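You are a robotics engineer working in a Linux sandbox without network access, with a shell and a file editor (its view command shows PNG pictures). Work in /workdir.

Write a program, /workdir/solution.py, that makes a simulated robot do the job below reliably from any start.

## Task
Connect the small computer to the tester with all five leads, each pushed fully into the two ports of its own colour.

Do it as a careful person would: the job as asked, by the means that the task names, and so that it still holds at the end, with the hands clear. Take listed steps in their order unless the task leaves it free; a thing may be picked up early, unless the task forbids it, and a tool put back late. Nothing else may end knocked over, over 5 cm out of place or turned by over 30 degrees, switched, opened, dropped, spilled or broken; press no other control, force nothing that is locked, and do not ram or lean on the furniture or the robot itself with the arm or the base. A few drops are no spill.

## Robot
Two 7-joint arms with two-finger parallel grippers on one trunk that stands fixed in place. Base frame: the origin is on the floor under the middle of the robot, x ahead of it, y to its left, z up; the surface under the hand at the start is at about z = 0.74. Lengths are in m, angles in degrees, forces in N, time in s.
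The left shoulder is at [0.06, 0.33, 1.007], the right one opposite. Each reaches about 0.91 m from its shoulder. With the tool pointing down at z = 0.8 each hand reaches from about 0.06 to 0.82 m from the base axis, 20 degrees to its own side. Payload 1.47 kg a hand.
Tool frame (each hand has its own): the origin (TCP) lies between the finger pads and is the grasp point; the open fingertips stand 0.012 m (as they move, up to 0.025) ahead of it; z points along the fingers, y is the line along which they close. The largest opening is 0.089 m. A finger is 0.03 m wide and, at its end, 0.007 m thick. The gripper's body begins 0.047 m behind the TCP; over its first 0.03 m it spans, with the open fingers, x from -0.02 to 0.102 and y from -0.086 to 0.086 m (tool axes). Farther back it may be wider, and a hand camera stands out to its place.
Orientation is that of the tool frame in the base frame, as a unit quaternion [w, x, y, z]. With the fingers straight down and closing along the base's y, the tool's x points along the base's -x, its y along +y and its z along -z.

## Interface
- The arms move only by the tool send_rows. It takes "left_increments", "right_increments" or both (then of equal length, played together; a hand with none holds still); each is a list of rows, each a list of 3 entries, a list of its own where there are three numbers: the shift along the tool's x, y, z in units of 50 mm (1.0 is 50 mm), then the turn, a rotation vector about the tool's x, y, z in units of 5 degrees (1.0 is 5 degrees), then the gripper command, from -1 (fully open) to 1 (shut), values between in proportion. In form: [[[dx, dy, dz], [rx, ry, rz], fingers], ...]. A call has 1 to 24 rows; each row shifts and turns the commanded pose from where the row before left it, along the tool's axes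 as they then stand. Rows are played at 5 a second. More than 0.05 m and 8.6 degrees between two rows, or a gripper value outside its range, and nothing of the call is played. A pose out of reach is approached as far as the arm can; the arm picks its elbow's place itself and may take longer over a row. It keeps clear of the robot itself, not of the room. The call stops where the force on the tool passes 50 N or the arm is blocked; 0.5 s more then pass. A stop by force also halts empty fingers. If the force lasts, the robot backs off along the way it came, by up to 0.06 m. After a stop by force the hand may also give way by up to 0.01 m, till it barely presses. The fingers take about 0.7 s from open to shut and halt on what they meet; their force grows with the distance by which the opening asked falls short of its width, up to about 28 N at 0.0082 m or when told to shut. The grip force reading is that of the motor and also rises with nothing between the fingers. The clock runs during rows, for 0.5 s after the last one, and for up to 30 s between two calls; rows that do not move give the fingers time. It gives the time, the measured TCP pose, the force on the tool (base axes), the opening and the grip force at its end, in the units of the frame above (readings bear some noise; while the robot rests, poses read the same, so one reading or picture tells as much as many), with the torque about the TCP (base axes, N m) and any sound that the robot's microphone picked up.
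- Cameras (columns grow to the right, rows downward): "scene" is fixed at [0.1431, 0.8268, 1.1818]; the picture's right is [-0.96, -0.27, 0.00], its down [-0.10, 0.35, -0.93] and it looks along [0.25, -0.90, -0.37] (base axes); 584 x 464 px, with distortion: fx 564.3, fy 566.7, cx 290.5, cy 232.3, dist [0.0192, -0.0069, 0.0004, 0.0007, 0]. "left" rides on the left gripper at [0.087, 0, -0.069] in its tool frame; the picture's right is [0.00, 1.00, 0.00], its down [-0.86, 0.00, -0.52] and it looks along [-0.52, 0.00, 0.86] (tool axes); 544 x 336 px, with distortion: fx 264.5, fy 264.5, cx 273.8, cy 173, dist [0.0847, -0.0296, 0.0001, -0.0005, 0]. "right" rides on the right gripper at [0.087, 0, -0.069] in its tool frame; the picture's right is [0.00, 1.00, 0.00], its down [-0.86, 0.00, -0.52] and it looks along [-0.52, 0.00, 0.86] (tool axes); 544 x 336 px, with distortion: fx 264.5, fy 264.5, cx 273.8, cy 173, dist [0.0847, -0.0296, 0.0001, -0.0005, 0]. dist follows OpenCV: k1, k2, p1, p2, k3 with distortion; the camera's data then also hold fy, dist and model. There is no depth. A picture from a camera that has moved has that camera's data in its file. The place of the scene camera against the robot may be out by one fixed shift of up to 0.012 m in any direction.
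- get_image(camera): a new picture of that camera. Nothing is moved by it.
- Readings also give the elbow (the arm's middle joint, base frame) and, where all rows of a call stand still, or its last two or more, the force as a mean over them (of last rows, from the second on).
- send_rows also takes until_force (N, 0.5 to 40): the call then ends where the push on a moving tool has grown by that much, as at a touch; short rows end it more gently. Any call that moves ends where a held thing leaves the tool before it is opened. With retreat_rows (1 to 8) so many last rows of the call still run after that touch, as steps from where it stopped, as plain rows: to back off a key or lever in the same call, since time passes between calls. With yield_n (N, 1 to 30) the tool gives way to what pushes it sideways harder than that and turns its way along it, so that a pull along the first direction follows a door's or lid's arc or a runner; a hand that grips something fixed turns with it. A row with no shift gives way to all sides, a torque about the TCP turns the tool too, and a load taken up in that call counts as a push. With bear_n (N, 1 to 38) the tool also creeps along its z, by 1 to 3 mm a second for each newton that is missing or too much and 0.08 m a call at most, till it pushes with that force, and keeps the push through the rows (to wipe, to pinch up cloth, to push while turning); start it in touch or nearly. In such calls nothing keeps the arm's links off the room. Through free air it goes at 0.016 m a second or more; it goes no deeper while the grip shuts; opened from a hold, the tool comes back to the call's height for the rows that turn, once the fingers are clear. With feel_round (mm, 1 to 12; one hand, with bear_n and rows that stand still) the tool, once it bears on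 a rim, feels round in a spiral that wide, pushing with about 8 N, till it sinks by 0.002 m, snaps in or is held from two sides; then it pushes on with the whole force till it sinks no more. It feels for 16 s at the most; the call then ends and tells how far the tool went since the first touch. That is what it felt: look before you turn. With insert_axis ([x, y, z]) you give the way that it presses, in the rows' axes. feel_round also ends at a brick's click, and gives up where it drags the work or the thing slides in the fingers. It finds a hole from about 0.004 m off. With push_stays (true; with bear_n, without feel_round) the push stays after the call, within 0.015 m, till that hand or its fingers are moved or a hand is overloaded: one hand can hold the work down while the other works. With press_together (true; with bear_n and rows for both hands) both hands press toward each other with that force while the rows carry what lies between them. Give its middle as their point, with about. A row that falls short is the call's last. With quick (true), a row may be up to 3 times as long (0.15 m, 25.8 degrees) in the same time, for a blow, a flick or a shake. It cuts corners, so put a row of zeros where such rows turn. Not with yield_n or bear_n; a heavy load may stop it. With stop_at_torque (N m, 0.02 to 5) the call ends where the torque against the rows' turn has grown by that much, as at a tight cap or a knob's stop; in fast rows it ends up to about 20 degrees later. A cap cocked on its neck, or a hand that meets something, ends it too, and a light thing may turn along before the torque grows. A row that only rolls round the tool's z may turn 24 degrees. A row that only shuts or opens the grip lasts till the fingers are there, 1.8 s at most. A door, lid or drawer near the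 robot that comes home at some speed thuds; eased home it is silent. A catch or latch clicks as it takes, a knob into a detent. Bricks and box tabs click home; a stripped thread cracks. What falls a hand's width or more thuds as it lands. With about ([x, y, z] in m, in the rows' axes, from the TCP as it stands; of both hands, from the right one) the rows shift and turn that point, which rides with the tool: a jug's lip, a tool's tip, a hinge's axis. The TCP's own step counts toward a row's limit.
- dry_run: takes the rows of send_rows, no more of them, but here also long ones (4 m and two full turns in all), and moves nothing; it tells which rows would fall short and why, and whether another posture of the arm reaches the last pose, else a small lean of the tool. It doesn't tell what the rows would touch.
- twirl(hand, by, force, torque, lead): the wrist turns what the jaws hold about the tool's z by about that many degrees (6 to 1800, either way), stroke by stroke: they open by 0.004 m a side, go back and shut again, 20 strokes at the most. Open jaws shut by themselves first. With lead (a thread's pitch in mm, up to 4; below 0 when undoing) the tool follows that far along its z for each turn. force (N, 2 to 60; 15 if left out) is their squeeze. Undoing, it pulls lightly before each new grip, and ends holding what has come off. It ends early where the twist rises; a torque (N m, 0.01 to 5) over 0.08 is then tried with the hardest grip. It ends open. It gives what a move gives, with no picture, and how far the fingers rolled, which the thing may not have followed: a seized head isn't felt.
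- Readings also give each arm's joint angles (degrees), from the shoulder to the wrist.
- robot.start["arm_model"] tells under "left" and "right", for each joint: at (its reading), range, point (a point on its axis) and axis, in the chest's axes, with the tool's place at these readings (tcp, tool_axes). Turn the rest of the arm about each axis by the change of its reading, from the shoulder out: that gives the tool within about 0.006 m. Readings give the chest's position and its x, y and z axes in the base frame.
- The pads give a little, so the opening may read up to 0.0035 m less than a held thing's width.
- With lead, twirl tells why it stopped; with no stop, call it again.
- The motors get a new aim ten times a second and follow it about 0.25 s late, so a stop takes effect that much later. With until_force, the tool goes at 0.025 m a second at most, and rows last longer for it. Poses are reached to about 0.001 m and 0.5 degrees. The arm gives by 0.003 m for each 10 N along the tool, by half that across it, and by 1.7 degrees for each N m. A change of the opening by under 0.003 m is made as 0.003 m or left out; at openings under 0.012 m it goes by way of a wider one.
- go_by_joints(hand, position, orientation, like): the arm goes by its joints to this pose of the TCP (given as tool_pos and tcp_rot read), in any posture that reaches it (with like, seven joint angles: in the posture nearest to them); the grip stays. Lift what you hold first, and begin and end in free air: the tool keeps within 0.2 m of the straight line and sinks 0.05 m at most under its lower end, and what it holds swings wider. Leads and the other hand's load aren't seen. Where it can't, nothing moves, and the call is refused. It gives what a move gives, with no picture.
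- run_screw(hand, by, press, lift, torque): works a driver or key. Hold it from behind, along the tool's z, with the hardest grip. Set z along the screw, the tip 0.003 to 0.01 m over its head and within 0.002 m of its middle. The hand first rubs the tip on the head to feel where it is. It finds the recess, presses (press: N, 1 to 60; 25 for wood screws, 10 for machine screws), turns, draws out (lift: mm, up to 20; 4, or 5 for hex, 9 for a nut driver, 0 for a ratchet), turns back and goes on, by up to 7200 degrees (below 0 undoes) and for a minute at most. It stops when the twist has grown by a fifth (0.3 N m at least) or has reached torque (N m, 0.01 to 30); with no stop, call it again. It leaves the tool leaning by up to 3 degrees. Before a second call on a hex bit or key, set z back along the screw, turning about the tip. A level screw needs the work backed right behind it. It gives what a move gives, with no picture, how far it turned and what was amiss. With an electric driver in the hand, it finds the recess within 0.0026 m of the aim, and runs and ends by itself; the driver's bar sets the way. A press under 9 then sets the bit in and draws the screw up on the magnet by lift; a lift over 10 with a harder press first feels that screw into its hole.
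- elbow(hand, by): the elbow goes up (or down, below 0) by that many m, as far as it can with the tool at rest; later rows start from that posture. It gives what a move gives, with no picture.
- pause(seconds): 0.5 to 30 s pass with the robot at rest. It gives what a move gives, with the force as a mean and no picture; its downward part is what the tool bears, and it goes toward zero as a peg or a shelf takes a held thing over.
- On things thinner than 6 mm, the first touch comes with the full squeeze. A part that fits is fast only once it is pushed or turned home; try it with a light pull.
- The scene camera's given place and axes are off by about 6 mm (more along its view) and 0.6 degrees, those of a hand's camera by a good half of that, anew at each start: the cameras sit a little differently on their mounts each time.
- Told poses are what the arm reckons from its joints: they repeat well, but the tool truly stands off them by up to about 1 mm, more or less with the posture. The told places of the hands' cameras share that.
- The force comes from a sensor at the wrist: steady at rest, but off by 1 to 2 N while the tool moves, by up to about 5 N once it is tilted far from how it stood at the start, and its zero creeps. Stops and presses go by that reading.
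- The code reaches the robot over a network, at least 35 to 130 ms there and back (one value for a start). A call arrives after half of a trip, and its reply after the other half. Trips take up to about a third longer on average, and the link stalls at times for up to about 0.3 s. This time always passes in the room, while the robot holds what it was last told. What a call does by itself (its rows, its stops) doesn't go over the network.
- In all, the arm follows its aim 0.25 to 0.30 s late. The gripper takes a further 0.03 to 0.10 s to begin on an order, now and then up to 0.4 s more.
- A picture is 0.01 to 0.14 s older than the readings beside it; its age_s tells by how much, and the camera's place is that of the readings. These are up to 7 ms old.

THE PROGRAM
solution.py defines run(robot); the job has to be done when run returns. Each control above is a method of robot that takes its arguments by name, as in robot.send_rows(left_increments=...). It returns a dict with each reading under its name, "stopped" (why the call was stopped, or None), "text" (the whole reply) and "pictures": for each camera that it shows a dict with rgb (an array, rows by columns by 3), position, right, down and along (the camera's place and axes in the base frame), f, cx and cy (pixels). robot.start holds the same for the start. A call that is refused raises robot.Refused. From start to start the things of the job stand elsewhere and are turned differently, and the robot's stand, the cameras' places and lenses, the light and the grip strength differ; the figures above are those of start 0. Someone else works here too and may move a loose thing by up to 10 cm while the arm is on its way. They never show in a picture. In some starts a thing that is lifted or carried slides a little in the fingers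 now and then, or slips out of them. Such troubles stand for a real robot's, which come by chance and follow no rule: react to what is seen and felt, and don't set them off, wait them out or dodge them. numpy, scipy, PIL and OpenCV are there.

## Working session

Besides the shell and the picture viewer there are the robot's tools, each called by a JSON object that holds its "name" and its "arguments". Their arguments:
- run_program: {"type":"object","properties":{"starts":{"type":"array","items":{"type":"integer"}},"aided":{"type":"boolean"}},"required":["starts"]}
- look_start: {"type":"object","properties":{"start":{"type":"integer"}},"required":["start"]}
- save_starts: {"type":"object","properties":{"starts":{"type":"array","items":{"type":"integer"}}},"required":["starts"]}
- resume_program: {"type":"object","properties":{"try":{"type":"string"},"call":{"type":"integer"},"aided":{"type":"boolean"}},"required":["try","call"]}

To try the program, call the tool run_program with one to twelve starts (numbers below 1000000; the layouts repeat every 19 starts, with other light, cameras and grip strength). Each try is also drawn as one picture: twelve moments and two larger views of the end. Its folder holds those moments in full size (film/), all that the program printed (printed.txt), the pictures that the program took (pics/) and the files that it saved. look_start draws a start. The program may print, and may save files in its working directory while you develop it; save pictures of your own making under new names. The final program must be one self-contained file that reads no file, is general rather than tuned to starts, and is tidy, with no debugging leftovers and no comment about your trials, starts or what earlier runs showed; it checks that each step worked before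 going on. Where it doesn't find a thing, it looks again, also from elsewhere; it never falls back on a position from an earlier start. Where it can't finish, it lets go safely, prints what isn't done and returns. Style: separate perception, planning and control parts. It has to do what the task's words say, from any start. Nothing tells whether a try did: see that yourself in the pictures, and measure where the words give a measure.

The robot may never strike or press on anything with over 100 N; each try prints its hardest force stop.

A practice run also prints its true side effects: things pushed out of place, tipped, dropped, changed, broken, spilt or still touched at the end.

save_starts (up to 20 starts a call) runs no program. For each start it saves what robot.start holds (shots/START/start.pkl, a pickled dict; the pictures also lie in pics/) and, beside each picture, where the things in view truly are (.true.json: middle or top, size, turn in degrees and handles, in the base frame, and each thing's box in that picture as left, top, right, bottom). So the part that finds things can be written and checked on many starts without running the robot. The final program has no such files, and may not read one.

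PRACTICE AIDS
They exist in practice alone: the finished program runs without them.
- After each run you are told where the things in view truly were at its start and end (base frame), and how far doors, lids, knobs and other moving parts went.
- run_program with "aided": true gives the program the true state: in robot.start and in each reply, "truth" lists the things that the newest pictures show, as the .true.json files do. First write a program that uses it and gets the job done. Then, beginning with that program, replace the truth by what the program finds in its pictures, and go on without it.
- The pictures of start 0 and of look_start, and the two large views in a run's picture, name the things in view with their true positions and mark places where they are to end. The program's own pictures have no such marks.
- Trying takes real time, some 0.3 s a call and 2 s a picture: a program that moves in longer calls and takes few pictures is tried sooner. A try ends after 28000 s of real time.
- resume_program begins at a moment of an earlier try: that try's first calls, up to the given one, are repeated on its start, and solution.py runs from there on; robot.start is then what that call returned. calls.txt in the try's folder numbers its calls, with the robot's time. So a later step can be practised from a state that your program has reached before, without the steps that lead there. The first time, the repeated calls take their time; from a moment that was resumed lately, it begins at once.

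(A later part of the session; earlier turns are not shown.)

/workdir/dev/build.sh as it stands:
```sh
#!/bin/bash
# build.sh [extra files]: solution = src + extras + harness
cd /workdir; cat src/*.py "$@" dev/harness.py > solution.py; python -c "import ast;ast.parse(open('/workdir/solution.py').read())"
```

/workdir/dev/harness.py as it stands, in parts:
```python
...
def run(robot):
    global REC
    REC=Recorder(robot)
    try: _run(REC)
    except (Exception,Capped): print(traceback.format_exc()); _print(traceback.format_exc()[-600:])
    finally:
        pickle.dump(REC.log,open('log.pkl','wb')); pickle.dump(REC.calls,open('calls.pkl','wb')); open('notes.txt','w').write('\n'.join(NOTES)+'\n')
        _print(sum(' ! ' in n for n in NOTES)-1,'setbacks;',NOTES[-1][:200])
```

```bash
cd /workdir && cat src/a_head.py src/h_job.py
```

```text
"""Connect the small computer to the tester with five coloured leads.

Each hand serves the device on its own side. Over and over it looks down at the
mat, picks the loose plug that is best placed, measures the plug in its fingers
and the port on the panel, and presses the plug home. A plug that cannot be
taken squarely is first moved to a clear spot. At the end every port is checked.

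The file has four parts: facts and geometry, perception, planning, control.
"""
from collections import Counter
from dataclasses import dataclass, field, replace
from functools import lru_cache

import cv2
import numpy as np
from scipy.optimize import least_squares, linear_sum_assignment
from scipy.spatial.transform import Rotation

# ==============================================================================
# Facts and geometry (metres and radians)
# ==============================================================================

MM = 1e-3
DEG = np.pi / 180
UP = np.array([0.0, 0.0, 1.0])
SIDE = {"left": 1, "right": -1}

TABLE_Z = 0.74
PORT_HEIGHT = 40 * MM
PORT_PITCH = 43 * MM
PATCH_WIDTH, PATCH_HEIGHT = 32.6 * MM, 26.8 * MM
CASE_WIDTH, CASE_DEPTH = 0.25, 0.18
TESTER_HEIGHT, COMPUTER_HEIGHT = 0.122, 0.080

BODY_LENGTH = 28 * MM
BOOT_LENGTH = 9 * MM
CORD_LENGTH = 0.44

MAX_OPENING = 0.0888
FINGER_REACH = 25.2 * MM
FINGER_HALF_WIDTH = 15 * MM
FINGER_THICKNESS = 7 * MM
FINGER_STEP = np.array([7.5, 10.2]) * MM  # a finger gets this much thicker, this far from its end
PAD_END, PAD_HALF_WIDTH = 11.3 * MM, 14.5 * MM
CAMERA_TILT = 31.14 * DEG
SHOULDER_X, SHOULDER_Y = 0.06, 0.33
WRIST_MIDDLE = 140 * DEG  # the hand's outward yaw in the middle of the wrist's range
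EASY_JOINTS = [20, -15, 0, 115, 0, 80, -130]
ROW_TIME = 0.2


@dataclass(frozen=True)
class PlugKind:
    """The sizes of a plug: its coloured body, its metal tip and its cord."""

    width: float
    height: float
    tip_length: float
    tip_width: float
    tip_height: float
    cord: float
    is_round: bool

    @property
    def diagonal(self):
        return self.width if self.is_round else np.hypot(self.width, self.height)

    def fits(self, gripped_width):
        """Whether the fingers lie flat on the body's two sides, as they must for plugging in."""
        return -0.5 * MM < gripped_width - self.width < (1.2 if self.is_round else 0.6) * MM


KINDS = {
    "red": PlugKind(11.6 * MM, 11.6 * MM, 10 * MM, 5.5 * MM, 5.5 * MM, 4.5 * MM, True),
    "yellow": PlugKind(14.5 * MM, 13 * MM, 13 * MM, 11.7 * MM, 8 * MM, 5 * MM, False),
    "green": PlugKind(10.6 * MM, 10.6 * MM, 14 * MM, 3.5 * MM, 3.5 * MM, 3.5 * MM, True),
    "blue": PlugKind(20 * MM, 10 * MM, 9 * MM, 14 * MM, 4.5 * MM, 4.5 * MM, False),
    "white": PlugKind(15.8 * MM, 9 * MM, 9 * MM, 12 * MM, 4.5 * MM, 4 * MM, False),
}
COLOURS = tuple(KINDS)


@dataclass(frozen=True, eq=False)
class Pose:
    """A frame: its origin, and its axes as the columns of a matrix."""

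    p: np.ndarray
    R: np.ndarray

    def __matmul__(self, other):
        return Pose(self.p + self.R @ other.p, self.R @ other.R)

    def inverse(self):
        return Pose(-self.R.T @ self.p, self.R.T)

    def apply(self, points):
        return np.asarray(points) @ self.R.T + self.p

    def shifted(self, offset):
        """The same frame, moved by an offset given in the base frame."""
        return Pose(self.p + offset, self.R)

    def advanced(self, x=0.0, y=0.0, z=0.0):
        """The same frame, moved along its own axes."""
        return Pose(self.apply([x, y, z]), self.R)

    @property
    def heading(self):
        """The yaw of the frame, taken from its y axis."""
        return np.arctan2(-self.R[0, 1], self.R[1, 1])


def turn(yaw=0.0, pitch=0.0, roll=0.0):
    """Axes with x pointing along yaw and raised by pitch, rolled about x."""
    cy, sy, cp, sp = np.cos(yaw), np.sin(yaw), np.cos(pitch), np.sin(pitch)
    cr, sr = np.cos(roll), np.sin(roll)
    return (np.array([[cy, -sy, 0], [sy, cy, 0], [0, 0, 1]])
            @ np.array([[cp, 0, -sp], [0, 1, 0], [sp, 0, cp]])
            @ np.array([[1, 0, 0], [0, cr, -sr], [0, sr, cr]]))


def tool_axes(yaw=0.0, tilt=0.0, lean=0.0):
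    """Fingers down with the camera behind them, tilted forward and leant sideways."""
    return turn(yaw, 0.0, lean) @ turn(0.0, tilt) @ np.diag([-1.0, 1.0, -1.0])


CAMERA_IN_TOOL = Pose(np.array([86.6, 0.0, -68.85]) * MM, turn(0.0, CAMERA_TILT) @ turn(90 * DEG))


def wrap(angle, middle=0.0):
    return (angle - middle + np.pi) % (2 * np.pi) - np.pi + middle


def ramp(value, zero, one):
    return np.clip((value - zero) / (one - zero), 0.0, 1.0)


def grid(*axes):
    """All combinations of the given coordinates, one per row."""
    return np.stack(np.meshgrid(*axes, indexing="ij"), -1).reshape(-1, len(axes))


def box_corners(low, high):
    return grid(*zip(low, high))


def finger_solids(opening):
    """The convex parts of both fingers and their links, as corners in the tool frame."""
    drawn_in = 12 * (opening / MAX_OPENING) ** 2
    parts = [box_corners([-15, 0, -12], [15, 7, 25]), box_corners([-12, 6, -20], [12, 14, 15]),
             np.r_[grid([-14, 14], [0, 17], [-16]), grid([-9, 9], [-4, 53], [-38])],
             box_corners([-9, 0, -62], [9, 53, -38])]
    return [(part + [0, opening / 2 / MM, -drawn_in]) * [MM, side * MM, MM]
            for part in parts for side in (1, -1)]


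@dataclass
class Panel:
    """A device's port panel. Its frame sits on the middle port, x pointing in."""

    place: np.ndarray  # x, y, z, yaw
    colours: tuple  # from the robot's right to its left
    height: float
    seated: set = field(default_factory=set)
    doubted: set = field(default_factory=set)  # plugs that may have been drawn part way out

    @property
    def pose(self):
        return Pose(self.place[:3], turn(self.place[3]))

    def port(self, colour):
        return self.pose.advanced(y=(self.colours.index(colour) - 2) * PORT_PITCH)

    def case(self):
        """The low and high corners of the device in the panel's frame."""
        return (np.array([0.0, -CASE_WIDTH / 2, -PORT_HEIGHT]),
                np.array([CASE_DEPTH, CASE_WIDTH / 2, self.height - PORT_HEIGHT]))


@dataclass
class Plug:
    """A plug. Its frame sits in the middle of the body's front, x toward the tip."""

    colour: str
    pose: Pose
    score: float = 1.0
    cord: np.ndarray = None  # points along its cord as far as it was seen

    @property
    def kind(self):
        return KINDS[self.colour]

    @property
    def middle(self):
        return self.pose.apply([-BODY_LENGTH / 2, 0.0, 0.0])


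class Worker:
    """One arm with the device on its side. The other arm keeps out of its way, or lends a hand."""

    MAX_STEPS, MAX_TRIES = 30, 10

    def __init__(self, arm, other_arm, panel, panels):
        self.arm, self.other_arm, self.side = arm, other_arm, arm.side
        self.panel, self.panels = panel, panels
        self.tried = {colour: [] for colour in COLOURS}
        self.tries, self.misses = Counter(), Counter()
        self.views, self.plugs, self.false_spots = [], [], []

    # ---- The job, step by step -----------------------------------------------

    def repeat(self, step, limit):
        """Do a step again and again while it finds work. Returns how often it did."""
        self.other_arm.park()
        for count in range(limit):
            try:
                if not step():
                    return count
            except Setback as setback:
                print(setback)
                self.let_go()
        return limit

    def calibrate(self):
        """Measure the camera's mount and the panel's place together. Tells whether to do it again."""
        self.arm.robot.tag = "cal"  #DEV
        views = [self.arm.look_from(pose, MAX_OPENING)
                 for pose in calibration_poses(self.panel, self.side)]
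        mount, place, share = fit_mount(views, self.panel)
        note(self, f"calibrated {share:.2f}")  #DEV
        if share < 0.45:
            self.check_panel()
            return True
        self.arm.mount, self.panel.place = mount, on_table(place)
        views[0].camera = views[0].mounted(mount)
        self.panel.height = case_height(views[0], self.panel)
        return False

    def free_a_cord(self):
        """Peel a cord out from under the device. Tells whether there was one."""
        for view, plug in self.survey(COLOURS):
            point = caught_at(plug, self.panel)
            if point is not None and is_own_end(plug, self.side, self.panels):
                grasp = cheapest(pinches(view, clutter_map(view, plug), plug), self.side,
                                 self.panels, self.tried[plug.colour])
                if grasp:
                    self.peel(grasp, point)
                    return True
        return False

    def connect_a_plug(self):
        """Check the ports and take one step toward filling them. Tells whether there was work."""
        self.arm.unwind()
        hanging = self.check_panel()
        waiting = [colour for colour in self.panel.colours[::self.side]
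                   if colour not in self.panel.seated and self.tries[colour] < self.MAX_TRIES]
        if not waiting:
            return False
        for colour in waiting:
            if colour in hanging:
                self.tries[colour] += 2
                self.press_home(colour, hanging[colour])
                return True
        options = [best_grasp(view, plug, self.side, self.panels, self.tried[plug.colour])
                   for view, plug in self.survey(waiting)]
        grasps = [grasp for grasp in options if grasp]
        note(self, "survey", len(self.views), [f"{p.colour[0]}{p.score:.1f}" + (f"{g.style[:2]}{g.cost:.0f}" if g else "NO") for p, g in zip(self.plugs, options)])  #DEV
        buried = [plug for plug, grasp in zip(self.plugs, options)
                  if not grasp and plug.score > SURE_SCORE and self.tries[plug.colour] < 4
                  and is_own_end(plug, self.side, self.panels)]
        if buried or not grasps:
            colour = buried[0].colour if buried else min(waiting, key=self.tries.__getitem__)
            self.tries[colour] += 2
            self.tug(colour)
            return True
        grasp = next_grasp(grasps, self.panel, self.side, self.panels)
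        self.tries[grasp.plug.colour] += 1
        self.handle(grasp)
        return True

    def handle(self, grasp):
        """Seat a plug if it can be held squarely; otherwise make it lie better."""
        colour = grasp.plug.colour
        if grasp.style == "square":
            grasp = self.look_closer(grasp)
        note(self, "DO", colour, grasp.style, f"cost {grasp.cost:.0f} slide {np.linalg.norm(grasp.slide) / MM:.0f} at", np.round(grasp.plug.middle[:2] / MM), round(grasp.plug.pose.heading / DEG))  #DEV
        self.reach(grasp)
        if grasp.style == "pinch":
            self.move_aside(grasp.plug, self.grip(grasp))
        elif grasp.style == "square":
            held = self.grip(grasp)
            if not self.seat(colour, self.square_up(colour, held)):
                self.tried[colour] = []
                self.move_aside(grasp.plug, held)
        self.let_go()

    # ---- Looking -------------------------------------------------------------

    def check_panel(self):
        """See where the panel stands and that its plugs are still in.

        After a plug was heard to pop out, their depths are measured as well.
        Returns how far each plug that only hangs in its port stands out of it.
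        """
        if self.arm.heard_pop or self.other_arm.heard_pop:
            self.arm.heard_pop = self.other_arm.heard_pop = False
            for panel in self.panels:
                panel.doubted |= panel.seated
        panel, readings = self.panel, []
        limits = {colour: SEATED_GAP if colour in panel.doubted else np.inf
                  for colour in panel.seated | panel.doubted}
        for pose in inspection_poses(panel, self.side) + panel_search_poses(self.side):
            self.arm.robot.tag = "inspect"  #DEV
            view = self.arm.look_from(pose, MAX_OPENING)
            place = track_panel(view, panel, 2 * PANEL_EDGES)
            if place is not None:
                if np.linalg.norm(place[:2] - panel.place[:2]) > 2.5 * MM: note(self, "panel moved", (place - panel.place) * [1e3, 1e3, 1e3, 57.3])  #DEV
                panel.place = place
                readings.append([port_gap(view, panel, colour) for colour in COLOURS])
                gaps = dict(zip(COLOURS, np.median(readings, axis=0)))
                out = {colour for colour, limit in limits.items() if gaps[colour] >= limit}
                if not out or len(readings) == 3:
                    break
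                note(self, "odd gaps", np.array(readings[-1]) / MM, panel.seated)  #DEV
        if not readings:
            raise Setback(f"the {self.arm.hand} hand does not see its panel")
        panel.seated = set(limits) - out
        panel.doubted = {colour for colour in out if np.isfinite(gaps[colour])}
        return {colour: gaps[colour] for colour in panel.doubted}

    def survey(self, colours):
        """Look over the mat. Returns a view and a plug for each of the colours that is found."""
        best, self.views = {}, []
        for pose in survey_poses(self.panel, self.side):
            self.arm.robot.tag = "over"  #DEV
            view = self.arm.look_from(pose, 0.0)
            self.views.append(view)
            for plug in find_plugs(view, self.panels, colours):
                doubted = any(np.linalg.norm(plug.middle - spot) < 15 * MM for spot in self.false_spots)
                rank = plug.score - 0.2 * doubted - 0.3 * (not is_own_end(plug, self.side, self.panels))
                if plug.colour not in best or rank > best[plug.colour][0]:
                    best[plug.colour] = rank, view, plug
            sure = sum(rank > SURE_SCORE for rank, _, _ in best.values())
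            if sure == len(colours) and len(self.views) > 1:
                break
        sightings = [best[colour][1:] for colour in colours if colour in best]
        self.plugs = [plug for _, plug in sightings]
        for plug in self.plugs:
            plug.cord = trace_cord(self.views, plug, self.panels)
        return sightings

    def look_closer(self, grasp):
        """Measure a plug from just above it and plan the square grasp anew."""
        plug, tried = grasp.plug, self.tried[grasp.plug.colour]
        self.arm.robot.tag = "close " + plug.colour  #DEV
        view = self.arm.look_from(close_look_pose(grasp.tool, grasp.opening, self.panels),
                                  grasp.opening)
        yaws = plug.pose.heading + np.r_[-20:21:10, 160:201:20] * DEG
        found = locate_on_mat(view, plug.colour, plug.middle, yaws, 12 * MM,
                              hidden_mask(view, self.panels))
        if found.score < LIKELY_SCORE:
            self.false_spots.append(plug.middle)
            tried.append(grasp)
            raise Setback(f"the {plug.colour} plug is not where it was seen")
< truncated lines 365-376 >
... 1e3, 1e3, 57.3])  #DEV
        if place is not None:
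            self.panel.place = place
        else: note(self, "panel unseen")  #DEV
        return self.panel.port(colour)

    # ---- Handling leads on the mat -------------------------------------------

    def reach(self, grasp):
        """Land the fingers on the mat and slide them to where the grasp ends."""
        arm, above = self.arm, grasp.landing.advanced(z=-0.07)
        self.tried[grasp.plug.colour].append(grasp)
        if grasp.style == "square" and abs(wrap(arm.aim.heading - above.heading)) < 30 * DEG:
            arm.set_opening(grasp.opening)
            arm.move(above)
        else:
            arm.opening = grasp.opening
            arm.fly(above)
        short = arm.lower(grasp.landing)
        if short > 2 * MM: note(self, f"short {short / MM:.1f}")  #DEV
        if short > 5 * MM:
            raise Setback(f"something is in the way at the {grasp.plug.colour} plug")
        if grasp.slide.any():
            self.drag(arm.aim.shifted(grasp.slide), force=8)

    def drag(self, *waypoints, force=5):
        """Move a lead along, giving up if it is held back."""
        self.arm.move(*waypoints, speed=0.06, until_force=force)

    def grip(self, grasp):
        """Shut the fingers on a lead. Returns the plug's pose in the tool frame."""
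        arm, plug = self.arm, grasp.plug
        arm.set_opening(0.0)
        if grasp.style == "pinch": note(self, f"pinch w {arm.width / MM:.1f}")  #DEV
        if not arm.holds_something:
            raise Setback(f"the fingers missed the {plug.colour} lead")
        if grasp.style == "square":
            return centred_in_hand(arm.pose, plug)
        return arm.pose.inverse() @ plug.pose

    def carry(self, end, held):
        arm, width = self.arm, self.arm.width
        self.drag(*carrying_way(arm.aim, end, self.side, held, self.panels))
        if arm.width < width - 1.5 * MM:
            raise Setback("the lead slipped out of the fingers")

    def move_aside(self, plug, held):
        """Bring a held plug over a clear place near where it lay."""
        others = [other for other in self.plugs if other.colour != plug.colour]
        place = clear_place(self.views, plug, held, others, self.side, self.panels)
        note(self, "aside", np.round((place.p - plug.pose.p)[:2] / MM))  #DEV
        self.carry((place @ held.inverse()).shifted(UP * (PORT_HEIGHT + 5 * MM)), held)

    def tug(self, colour):
        """Draw a plug that is out of sight or out of reach into the open by its cord."""
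        found = find_stretches(self.views, colour, self.panels)
        if not found:
            raise Setback(f"the {colour} lead is not seen")
        far_port = self.panels[self.side > 0].port(colour).p
        far_end = max((middle for middle, _ in found), key=lambda p: np.linalg.norm(p - far_port))
        plug = next((plug for plug in self.plugs if plug.colour == colour),
                    Plug(colour, lying_pose(far_end, 0.0)))
        grasp = cheapest(tugs(self.views, plug, found, self.side), self.side, self.panels,
                         self.tried[colour])
        if grasp is None:
            raise Setback(f"there is no room for the hand at the {colour} lead")
        note(self, "TUG", colour, f"cost {grasp.cost:.0f}", np.round(grasp.tool.p[:2] / MM), np.round(plug.middle[:2] / MM))  #DEV
        self.reach(grasp)
        held = self.grip(grasp)
        self.carry(tug_end(self.arm.aim, plug, self.panels), held)
        self.let_go()

    def square_up(self, colour, held):
        """See to it that a plug lies flat between the fingers. Returns its pose in them."""
        kind, width = KINDS[colour], self.arm.width
        if kind.fits(width) and (kind.is_round or self.misses[colour] % 2 == 0):
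            return held
        note(self, "ROLLED", colour, f"{width / MM:.1f}")  #DEV
        self.arm.robot.tag = "bad " + colour; self.arm.look()  #DEV
        if not kind.is_round and kind.height - MM < width < kind.diagonal + MM:
            if not kind.fits(width):
                held = held.advanced(z=axis_rise(kind, width))
            self.turn_in_hand(colour, held)
            if kind.fits(self.arm.width):
                return held
        raise Setback(f"the fingers do not hold the {colour} plug squarely")

    def turn_in_hand(self, colour, held):
        """Hold a plug up, and let the other hand roll it by its tip while the fingers are open.

        A twisted cord would roll it back at once if this were done on the mat.
        """
        arm, helper, kind = self.arm, self.other_arm, KINDS[colour]
        meeting, wide = meeting_pose(self.panels, colour, self.side), kind.diagonal + 5 * MM
        upright = Pose(meeting.p - 20 * MM * UP, tool_axes(meeting.heading, GRASP_TILT))
        self.carry(upright, held)
        self.drag(meeting, force=8)
        plug, quarter = arm.pose @ held, helper.side * 90 * DEG
        note(self, "meeting", arm.joints, arm.force)  #DEV
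        try:
            helper.opening = wide
            helper.fly(tip_pose(plug, quarter).advanced(z=-40 * MM))
            self.arm.robot.tag = "tip"; helper.look()  #DEV
            if helper.lower(tip_pose(plug, quarter)) > 3 * MM:
                raise Setback(f"the other hand does not get at the {colour} plug")
            for roll in (quarter, 0.0):
                helper.set_opening(wide)
                helper.move(tip_pose(plug, roll))
                before = helper.pose
                helper.set_opening(0.0)
                across = before.R[:, 1]
                plug = plug.shifted(2.5 * across * ((helper.pose.p - before.p) @ across))
                note(self, "felt", f"{helper.width / MM:.1f}", (helper.pose.p - before.p) @ before.R / MM, helper.force @ before.R, helper.joints)  #DEV
            for _ in range(4):
                helper.move(tip_pose(plug, 0.0))
                helper.set_opening(0.0)
                if not helper.holds_something:
                    raise Setback(f"the other hand missed the {colour} plug")
                body_width = arm.width
                arm.set_opening(wide)
                helper.settle()
                roll = helper.side * roll_needed(kind, body_width, helper.width)
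                helper.move(*(tip_pose(plug, share * roll) for share in np.linspace(0, 1, 13)))
                arm.set_opening(0.0)
                tipw = helper.width  #DEV
                helper.set_opening(wide)
                arm.settle()
                note(self, "turned", f"{roll / DEG:.0f} tip {tipw / MM:.1f} -> {arm.width / MM:.1f}")  #DEV
                self.arm.robot.tag = "turned"; arm.look()  #DEV
                if kind.fits(arm.width):
                    break
        finally:
            arm.set_opening(0.0)
            helper.set_opening(wide)
            helper.travel((helper.aim.advanced(z=-50 * MM), 0.08))
            helper.park()
            arm.travel((upright, 0.06))

    def let_go(self):
        """Set down whatever the fingers hold, and rise with them empty."""
        arm = self.arm
        for _ in range(3):
            if arm.holds_something:
                floor = setting_down(arm.aim, arm.width + 8 * MM, self.panels)
                arm.travel((raised(floor, arm.aim.p[2]), 0.025), until_force=9)
                arm.travel((Pose(arm.aim.p * [1, 1, 0] + floor.p * UP, arm.aim.R), 0.025), until_force=4)
                roomy = hand_clearance(arm.aim, arm.width + 20 * MM, self.panels) > 0
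                arm.set_opening(arm.width + (20 if roomy else 8) * MM)
            arm.rise()
            if not arm.holds_something:
                return
            note(self, "still holding")  #DEV

    def peel(self, grasp, point):
        """Pull a caught cord out while the other hand keeps the device from following.

        If the cord stays hooked, that hand tips the device up a little and the cord
        is drawn out along the mat.
        """
        arm, helper, plug = self.arm, self.other_arm, grasp.plug
        note(self, "PEEL", plug.colour, f"cost {grasp.cost:.0f}", np.round(point[:2] / MM))  #DEV
        self.reach(grasp)
        held, inward, steady = self.grip(grasp), self.panel.pose.R[:, 0], steadying_pose(self.panel)
        start, way = peeling(arm.aim, point, self.panel, self.side, self.panels)
        try:
            helper.opening = 0.0
            helper.fly(steady.shifted(-18 * MM * inward))
            helper.travel((steady.shifted(12 * MM * inward), 0.025), until_force=5)
            steady, tare = helper.aim, arm.force
            helper.travel((steady.shifted(3 * MM * (inward + UP)), 0.025))
            arm.travel((arm.aim.shifted(10 * MM * UP), 0.025), (start, 0.025), until_force=15)
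            if not arm.pull(way, tare) and arm.holds_something:
                low = Pose(arm.aim.p * [1, 1, 0] + UP * (grasp.tool.p[2] + 6 * MM), arm.aim.R)
                arm.travel((low, 0.025), until_force=5)
                helper.travel((steady.shifted(11 * MM * (inward + UP)), 0.01), until_force=18)
                note(self, "TIPPED", helper.force, (helper.pose.p - steady.p) / MM)  #DEV
                self.arm.robot.tag = "tipped"; arm.look(); helper.look()  #DEV
                out = into_working_area(low.p - 0.12 * inward, self.panels)
                arm.travel((Pose(out, low.R), 0.025), until_force=12)
                note(self, "drawn", arm.force - tare, (arm.pose.p - low.p) / MM)  #DEV
        finally:
            arm.travel((arm.aim.shifted(-5 * MM * way * [1, 1, 0]), 0.025))
            helper.travel((steady.shifted(-3 * MM * inward), 0.01), (steady.shifted(-20 * MM * inward), 0.05))
            helper.park()
        self.tried[plug.colour] = []
        if arm.holds_something:
            self.move_aside(replace(plug, pose=lying_pose(
                plug.middle + (arm.aim.p - grasp.tool.p) * [1, 1, 0], plug.pose.heading)), held)
        self.let_go()

    # ---- Plugging in ---------------------------------------------------------

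    def seat(self, colour, held):
        """Bring a held plug to its port and push it in. Tells whether it went home."""
        arm, kind, port = self.arm, KINDS[colour], self.panel.port(colour)
        for gap, above in ((80 * MM, 40 * MM), (38 * MM, 0.0)):
            self.carry(before_port(port, kind, held, gap, above), held)
            port = self.sight_port(colour)
        arm.move(before_port(port, kind, held, 22 * MM), speed=0.05)
        home, inward, tare = port @ held.inverse(), port.R[:, 0], arm.force
        arm.travel((before_port(port, kind, held, 3 * MM), 0.025),
                   (home.shifted(-inward * 6 * MM), 0.012), until_force=8)
        if self.misses[colour] % 3 == 2:
            arm.feel_for_hole(inward)
        return self.push_in(colour, held, tare)

    def press_home(self, colour, gap):
        """Take hold of a plug that hangs in its port and push it the rest of the way."""
        arm, kind = self.arm, KINDS[colour]
        note(self, "PRESS", colour, gap / MM)  #DEV
        lying = Plug(colour, lying_pose([0.0, 0.0, TABLE_Z + kind.height / 2], 0.0))
        held = square_pose(lying, kind.width).inverse() @ lying.pose
        tool = self.panel.port(colour).advanced(x=-min(gap, 6 * MM)) @ held.inverse()
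        arm.opening = kind.width + 8 * MM
        arm.fly(tool.advanced(z=-40 * MM))
        if arm.lower(tool) > 3 * MM:
            raise Setback(f"something is in the way at the {colour} port")
        tare = arm.force
        arm.set_opening(0.0)
        if not arm.holds_something:
            self.panel.doubted.discard(colour)
            raise Setback(f"the {colour} port is empty")
        self.push_in(colour, held, tare)
        self.let_go()

    def push_in(self, colour, held, tare):
        """Push a held plug on. Let go of it once it is home; otherwise draw it back."""
        arm, kind, port = self.arm, KINDS[colour], self.panel.port(colour)
        inward = port.R[:, 0]
        for attempt in range(3):
            snapped = arm.push(port.R, tare)
            note(self, "home" if snapped else "STUCK", np.round(port.R.T @ (arm.pose.p - (port @ held.inverse()).p) / MM, 1), np.round(port.R.T @ (arm.force - tare)))  #DEV
            arm.ease_off(tare)
            missing = (port.p - (arm.pose @ held).p) @ inward
            if snapped or attempt == 2 or not 2.5 * MM < missing < kind.tip_length - 3 * MM:
                break
            arm.set_opening(kind.width + 4 * MM)  # lets a wedged plug line up with its port
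            arm.set_opening(0.0)
        home = snapped or arm.holds_fast(inward, tare)
        self.panel.doubted.discard(colour)
        if home:
            if not snapped: note(self, "HOLDS")  #DEV
            self.panel.seated.add(colour)
            arm.set_opening(kind.width + 7 * MM)
            arm.travel((arm.aim.shifted(-6 * MM * inward), 0.04))
        else:
            self.misses[colour] += 1
            self.drag(arm.aim.shifted(-(kind.tip_length + 25 * MM) * inward), force=12)
        return home


def find_devices(arms):
    """Look round until both panels are found. Returns them from left to right."""
    panels = []

    def search(view):
        for panel in find_panels(view):
            place, agreeing = fit_panel(view, panel, 5 * MM)
            known = any(np.linalg.norm(place[:2] - other.place[:2]) < 0.15 for other in panels)
            if agreeing > 35 and not known:
                panels.append(replace(panel, place=place))

    for arm in arms:
        search(arm.first_view)
        arm.unwind()
    for poses in zip(*(panel_search_poses(arm.side) for arm in arms)):
        for arm, pose in zip(arms, poses):
            if len(panels) < 2:
                arm.robot.tag = "search"  #DEV
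                search(arm.look_from(pose, MAX_OPENING))
    return sorted(panels[:2], key=lambda panel: -panel.place[1])


def run(robot):
    left, right = Arm(robot, "left"), Arm(robot, "right")
    panels = find_devices([left, right])
    if len(panels) < 2:
        print("Not done: the two port panels were not found, so no lead is connected.")
        return
    workers = [Worker(left, right, panels[0], panels), Worker(right, left, panels[1], panels)]
    for worker in workers:
        worker.repeat(worker.calibrate, 3)
    robot.log.append(dict(tag="state", panels=[(p.place.copy(), p.colours, p.height) for p in panels], mounts=[left.mount, right.mount]))  #DEV
    for worker in reversed(workers):
        worker.repeat(worker.free_a_cord, 5)
    for turn_number, worker in enumerate(4 * workers):
        if worker.repeat(worker.connect_a_plug, Worker.MAX_STEPS) == 0 and turn_number > 0:
            break
    left.park()
    right.park()
    missing = [f"{colour} at the {'tester' if panel.height == TESTER_HEIGHT else 'computer'}"
               for panel in panels for colour in COLOURS if colour not in panel.seated]
    print(f"Not plugged in: {', '.join(missing)}." if missing else "All five leads are connected.")
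```

```bash
cd /workdir && sed -i 's/print(traceback.format_exc()); _print(traceback.format_exc()\[-600:\])/print(traceback.format_exc()[-700:].replace(chr(10)," | "))/' dev/harness.py && dev/build.sh && cat src/g_arm.py
```

```text
# ==============================================================================
# Control
# ==============================================================================

class Setback(Exception):
    """A step did not work out; the job goes on from a safe posture."""


class Arm:
    """One arm with its gripper and its camera. aim is the pose that it was last told."""

    def __init__(self, robot, hand):
        self.robot, self.hand, self.side = robot, hand, SIDE[hand]
        self.mount = np.zeros(6)
        self.opening = MAX_OPENING
        self.reading_offset = np.zeros(3)
        self.heard_pop = False
        self._read(robot.start)
        self.first_view = self._view(robot.start)

    def _read(self, reply):
        w, x, y, z = reply[f"{self.hand}_tcp_rot"]
        self.pose = Pose(np.array(reply[f"{self.hand}_tool_pos"]) + self.reading_offset,
                         Rotation.from_quat([x, y, z, w]).as_matrix())
        self.force = np.array(reply[f"{self.hand}_force"], float)
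        self.width = reply[f"{self.hand}_width"]
        self.joints = list(reply[f"{self.hand}_joint angles"])
        self.text = reply["text"]
        self.heard_pop |= self.heard("pop")

    def _view(self, reply):
        """A picture tells the tool's pose more finely than the readings do."""
        view = View(reply["pictures"][self.hand], self.mount, self.width)
        self.reading_offset = self.reading_offset + view.tool.p - self.pose.p
        self.aim = self.pose = view.tool
        return view

    def _send(self, poses, **options):
        """Play one row for each pose. Returns why the last one was not reached, if it was not."""
        fingers = float(np.clip(1 - 2 * self.opening / MAX_OPENING, -1, 1))
        rows = []
        for before, after in zip([self.aim] + poses, poses):
            step = before.inverse() @ after
            spin = Rotation.from_matrix(step.R).as_rotvec()
            rows.append([np.round(step.p / 0.05, 6).tolist(),
                         np.round(spin / (5 * DEG), 6).tolist(), fingers])
        try:
            reply = self.robot.send_rows(**{f"{self.hand}_increments": rows}, **options)
        except self.robot.Refused as refusal:
            return f"refused: {refusal}"
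        self._read(reply)
        strained, off = "out of reach" in self.text, self.pose.inverse() @ poses[-1]
        short = np.linalg.norm(off.p) > 4 * MM or Rotation.from_matrix(off.R).magnitude() > 7 * DEG
        stopped = reply["stopped"] or ("out of reach" if strained and short else None)
        self.aim = self.pose if stopped or strained or "bear_n" in options else poses[-1]
        return stopped

    @property
    def holds_something(self):
        return self.opening == 0 and self.width > 1 * MM

    def heard(self, sound):
        return any(line.startswith("heard") and sound in line for line in self.text.splitlines())

    def look(self):
        return self._view(self.robot.get_image(camera=self.hand))

    def set_opening(self, opening):
        if opening != self.opening:
            self.opening = opening
            self._send([self.aim])

    def settle(self):
        """Stand still for a moment and take new readings."""
        self._send([self.aim])

    def travel(self, *legs, **options):
        """Follow legs, each a pose and a speed. Returns why the arm stopped early, if it did."""
        poses = [self.aim]
        for end, speed in legs:
            if not np.allclose(np.c_[poses[-1].p, poses[-1].R], np.c_[end.p, end.R], atol=2e-4):
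                poses += between(poses[-1], end, self.side, speed * ROW_TIME)
        poses = poses[1:] + poses[1:][-1:]
        for first in range(0, len(poses), 24):
            stopped = self._send(poses[first:first + 24], **options)
            if stopped:
                return stopped
        return None

    def move(self, *waypoints, speed=0.22, **options):
        """Pass through waypoints on a way that has to be free."""
        stopped = self.travel(*((pose, speed) for pose in waypoints), **options)
        if stopped:
            raise Setback(f"the {self.hand} arm fell short: {stopped}")

    def fly(self, pose):
        """Go to a pose, crossing above everything on the table."""
        self.move(*way_over(self.aim, pose))

    def fly_near(self, pose):
        """Fly as near to a pose as the arm can get."""
        self.travel(*((waypoint, 0.22) for waypoint in way_over(self.aim, pose)))

    def look_from(self, pose, opening):
        self.opening = opening
        self.fly_near(pose)
        return self.look()

    def park(self):
        self.fly_near(parking_pose(self.side))

    def lower(self, pose, start=20 * MM):
        """Come down on a pose along the fingers, gently. Returns how far short a touch ended it."""
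        self.move(pose.advanced(z=-start))
        self.travel((pose.advanced(z=-6 * MM), 0.025), (pose, 0.01), until_force=4)
        return (pose.p - self.aim.p) @ pose.R[:, 2]

    def rise(self):
        """Draw the fingers back, go up to the safe height and shut them."""
        if self.aim.p[2] < SAFE_Z - 30 * MM:
            back = self.aim.advanced(z=-30 * MM)
            self.travel((back, 0.06), (raised(back, SAFE_Z), 0.12))
        self.set_opening(0.0)

    def push(self, axes, tare):
        """Push along the x of axes in small steps, yielding to side forces, until a snap is heard.

        Gives up at a force that would shove the device away. Tells whether it snapped.
        """
        hard_steps = 0
        for _ in range(30):
            snapped, load = self.heard("snap"), axes.T @ (self.force - tare)
            hard_steps += -load[0] > 18
            if not snapped and (-load[0] > 22 or hard_steps > 3):
                break
            step = axes @ [1.2, 0.1 * load[1], 0.2 * load[2]] * MM
            if self._send([self.aim.shifted(step)] * 2) or snapped:
                return snapped
        return False

    def pull(self, way, tare):
        """Pull in steps until nothing holds back, or something keeps on doing so.

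        Tells whether the load is gone.
        """
        loads = []
        while len(loads) < 14:
            stopped = self.travel((self.aim.shifted(12 * MM * way), 0.025), until_force=15)
            loads.append(np.linalg.norm(self.force - tare))
            if stopped or loads[-1] > 20 or not self.holds_something:
                return False
            if len(loads) > 3 and min(loads[-4:]) > 6.5 or len(loads) > 6 and max(loads[-4:]) < 2.5:
                break
        return loads[-1] < 2.5

    def holds_fast(self, inward, tare):
        """Try a held plug with a light pull. The hand goes back to it if it does not give."""
        start = self.aim
        self.travel((start.shifted(-5 * MM * inward), 0.01))
        fast = (self.force - tare) @ inward > 5
        if fast:
            self.travel((start, 0.02))
        return fast

    def feel_for_hole(self, direction):
        self._send([self.aim] * 4, bear_n=10, feel_round=4,
                   insert_axis=(self.aim.R.T @ direction).tolist())

    def ease_off(self, tare):
        """Take the load off the arm, so that it does not spring when the fingers open."""
        self.travel((self.aim.shifted((self.force - tare) * 0.4 * MM), 0.04))

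    def unwind(self):
        """Change to an easy posture if the joints are wound up."""
        if self.joints[6] > 100 or abs(self.joints[0]) > 100 or abs(self.joints[2]) > 90:
            self.travel((raised(self.aim, 1.0), 0.22))
            x, y, z, w = Rotation.from_matrix(self.aim.R).as_quat()
            try:
                self._read(self.robot.go_by_joints(hand=self.hand, position=self.aim.p.tolist(),
                                                   orientation=[w, x, y, z], like=EASY_JOINTS))
            except self.robot.Refused:
                return
            self.aim = self.pose
```

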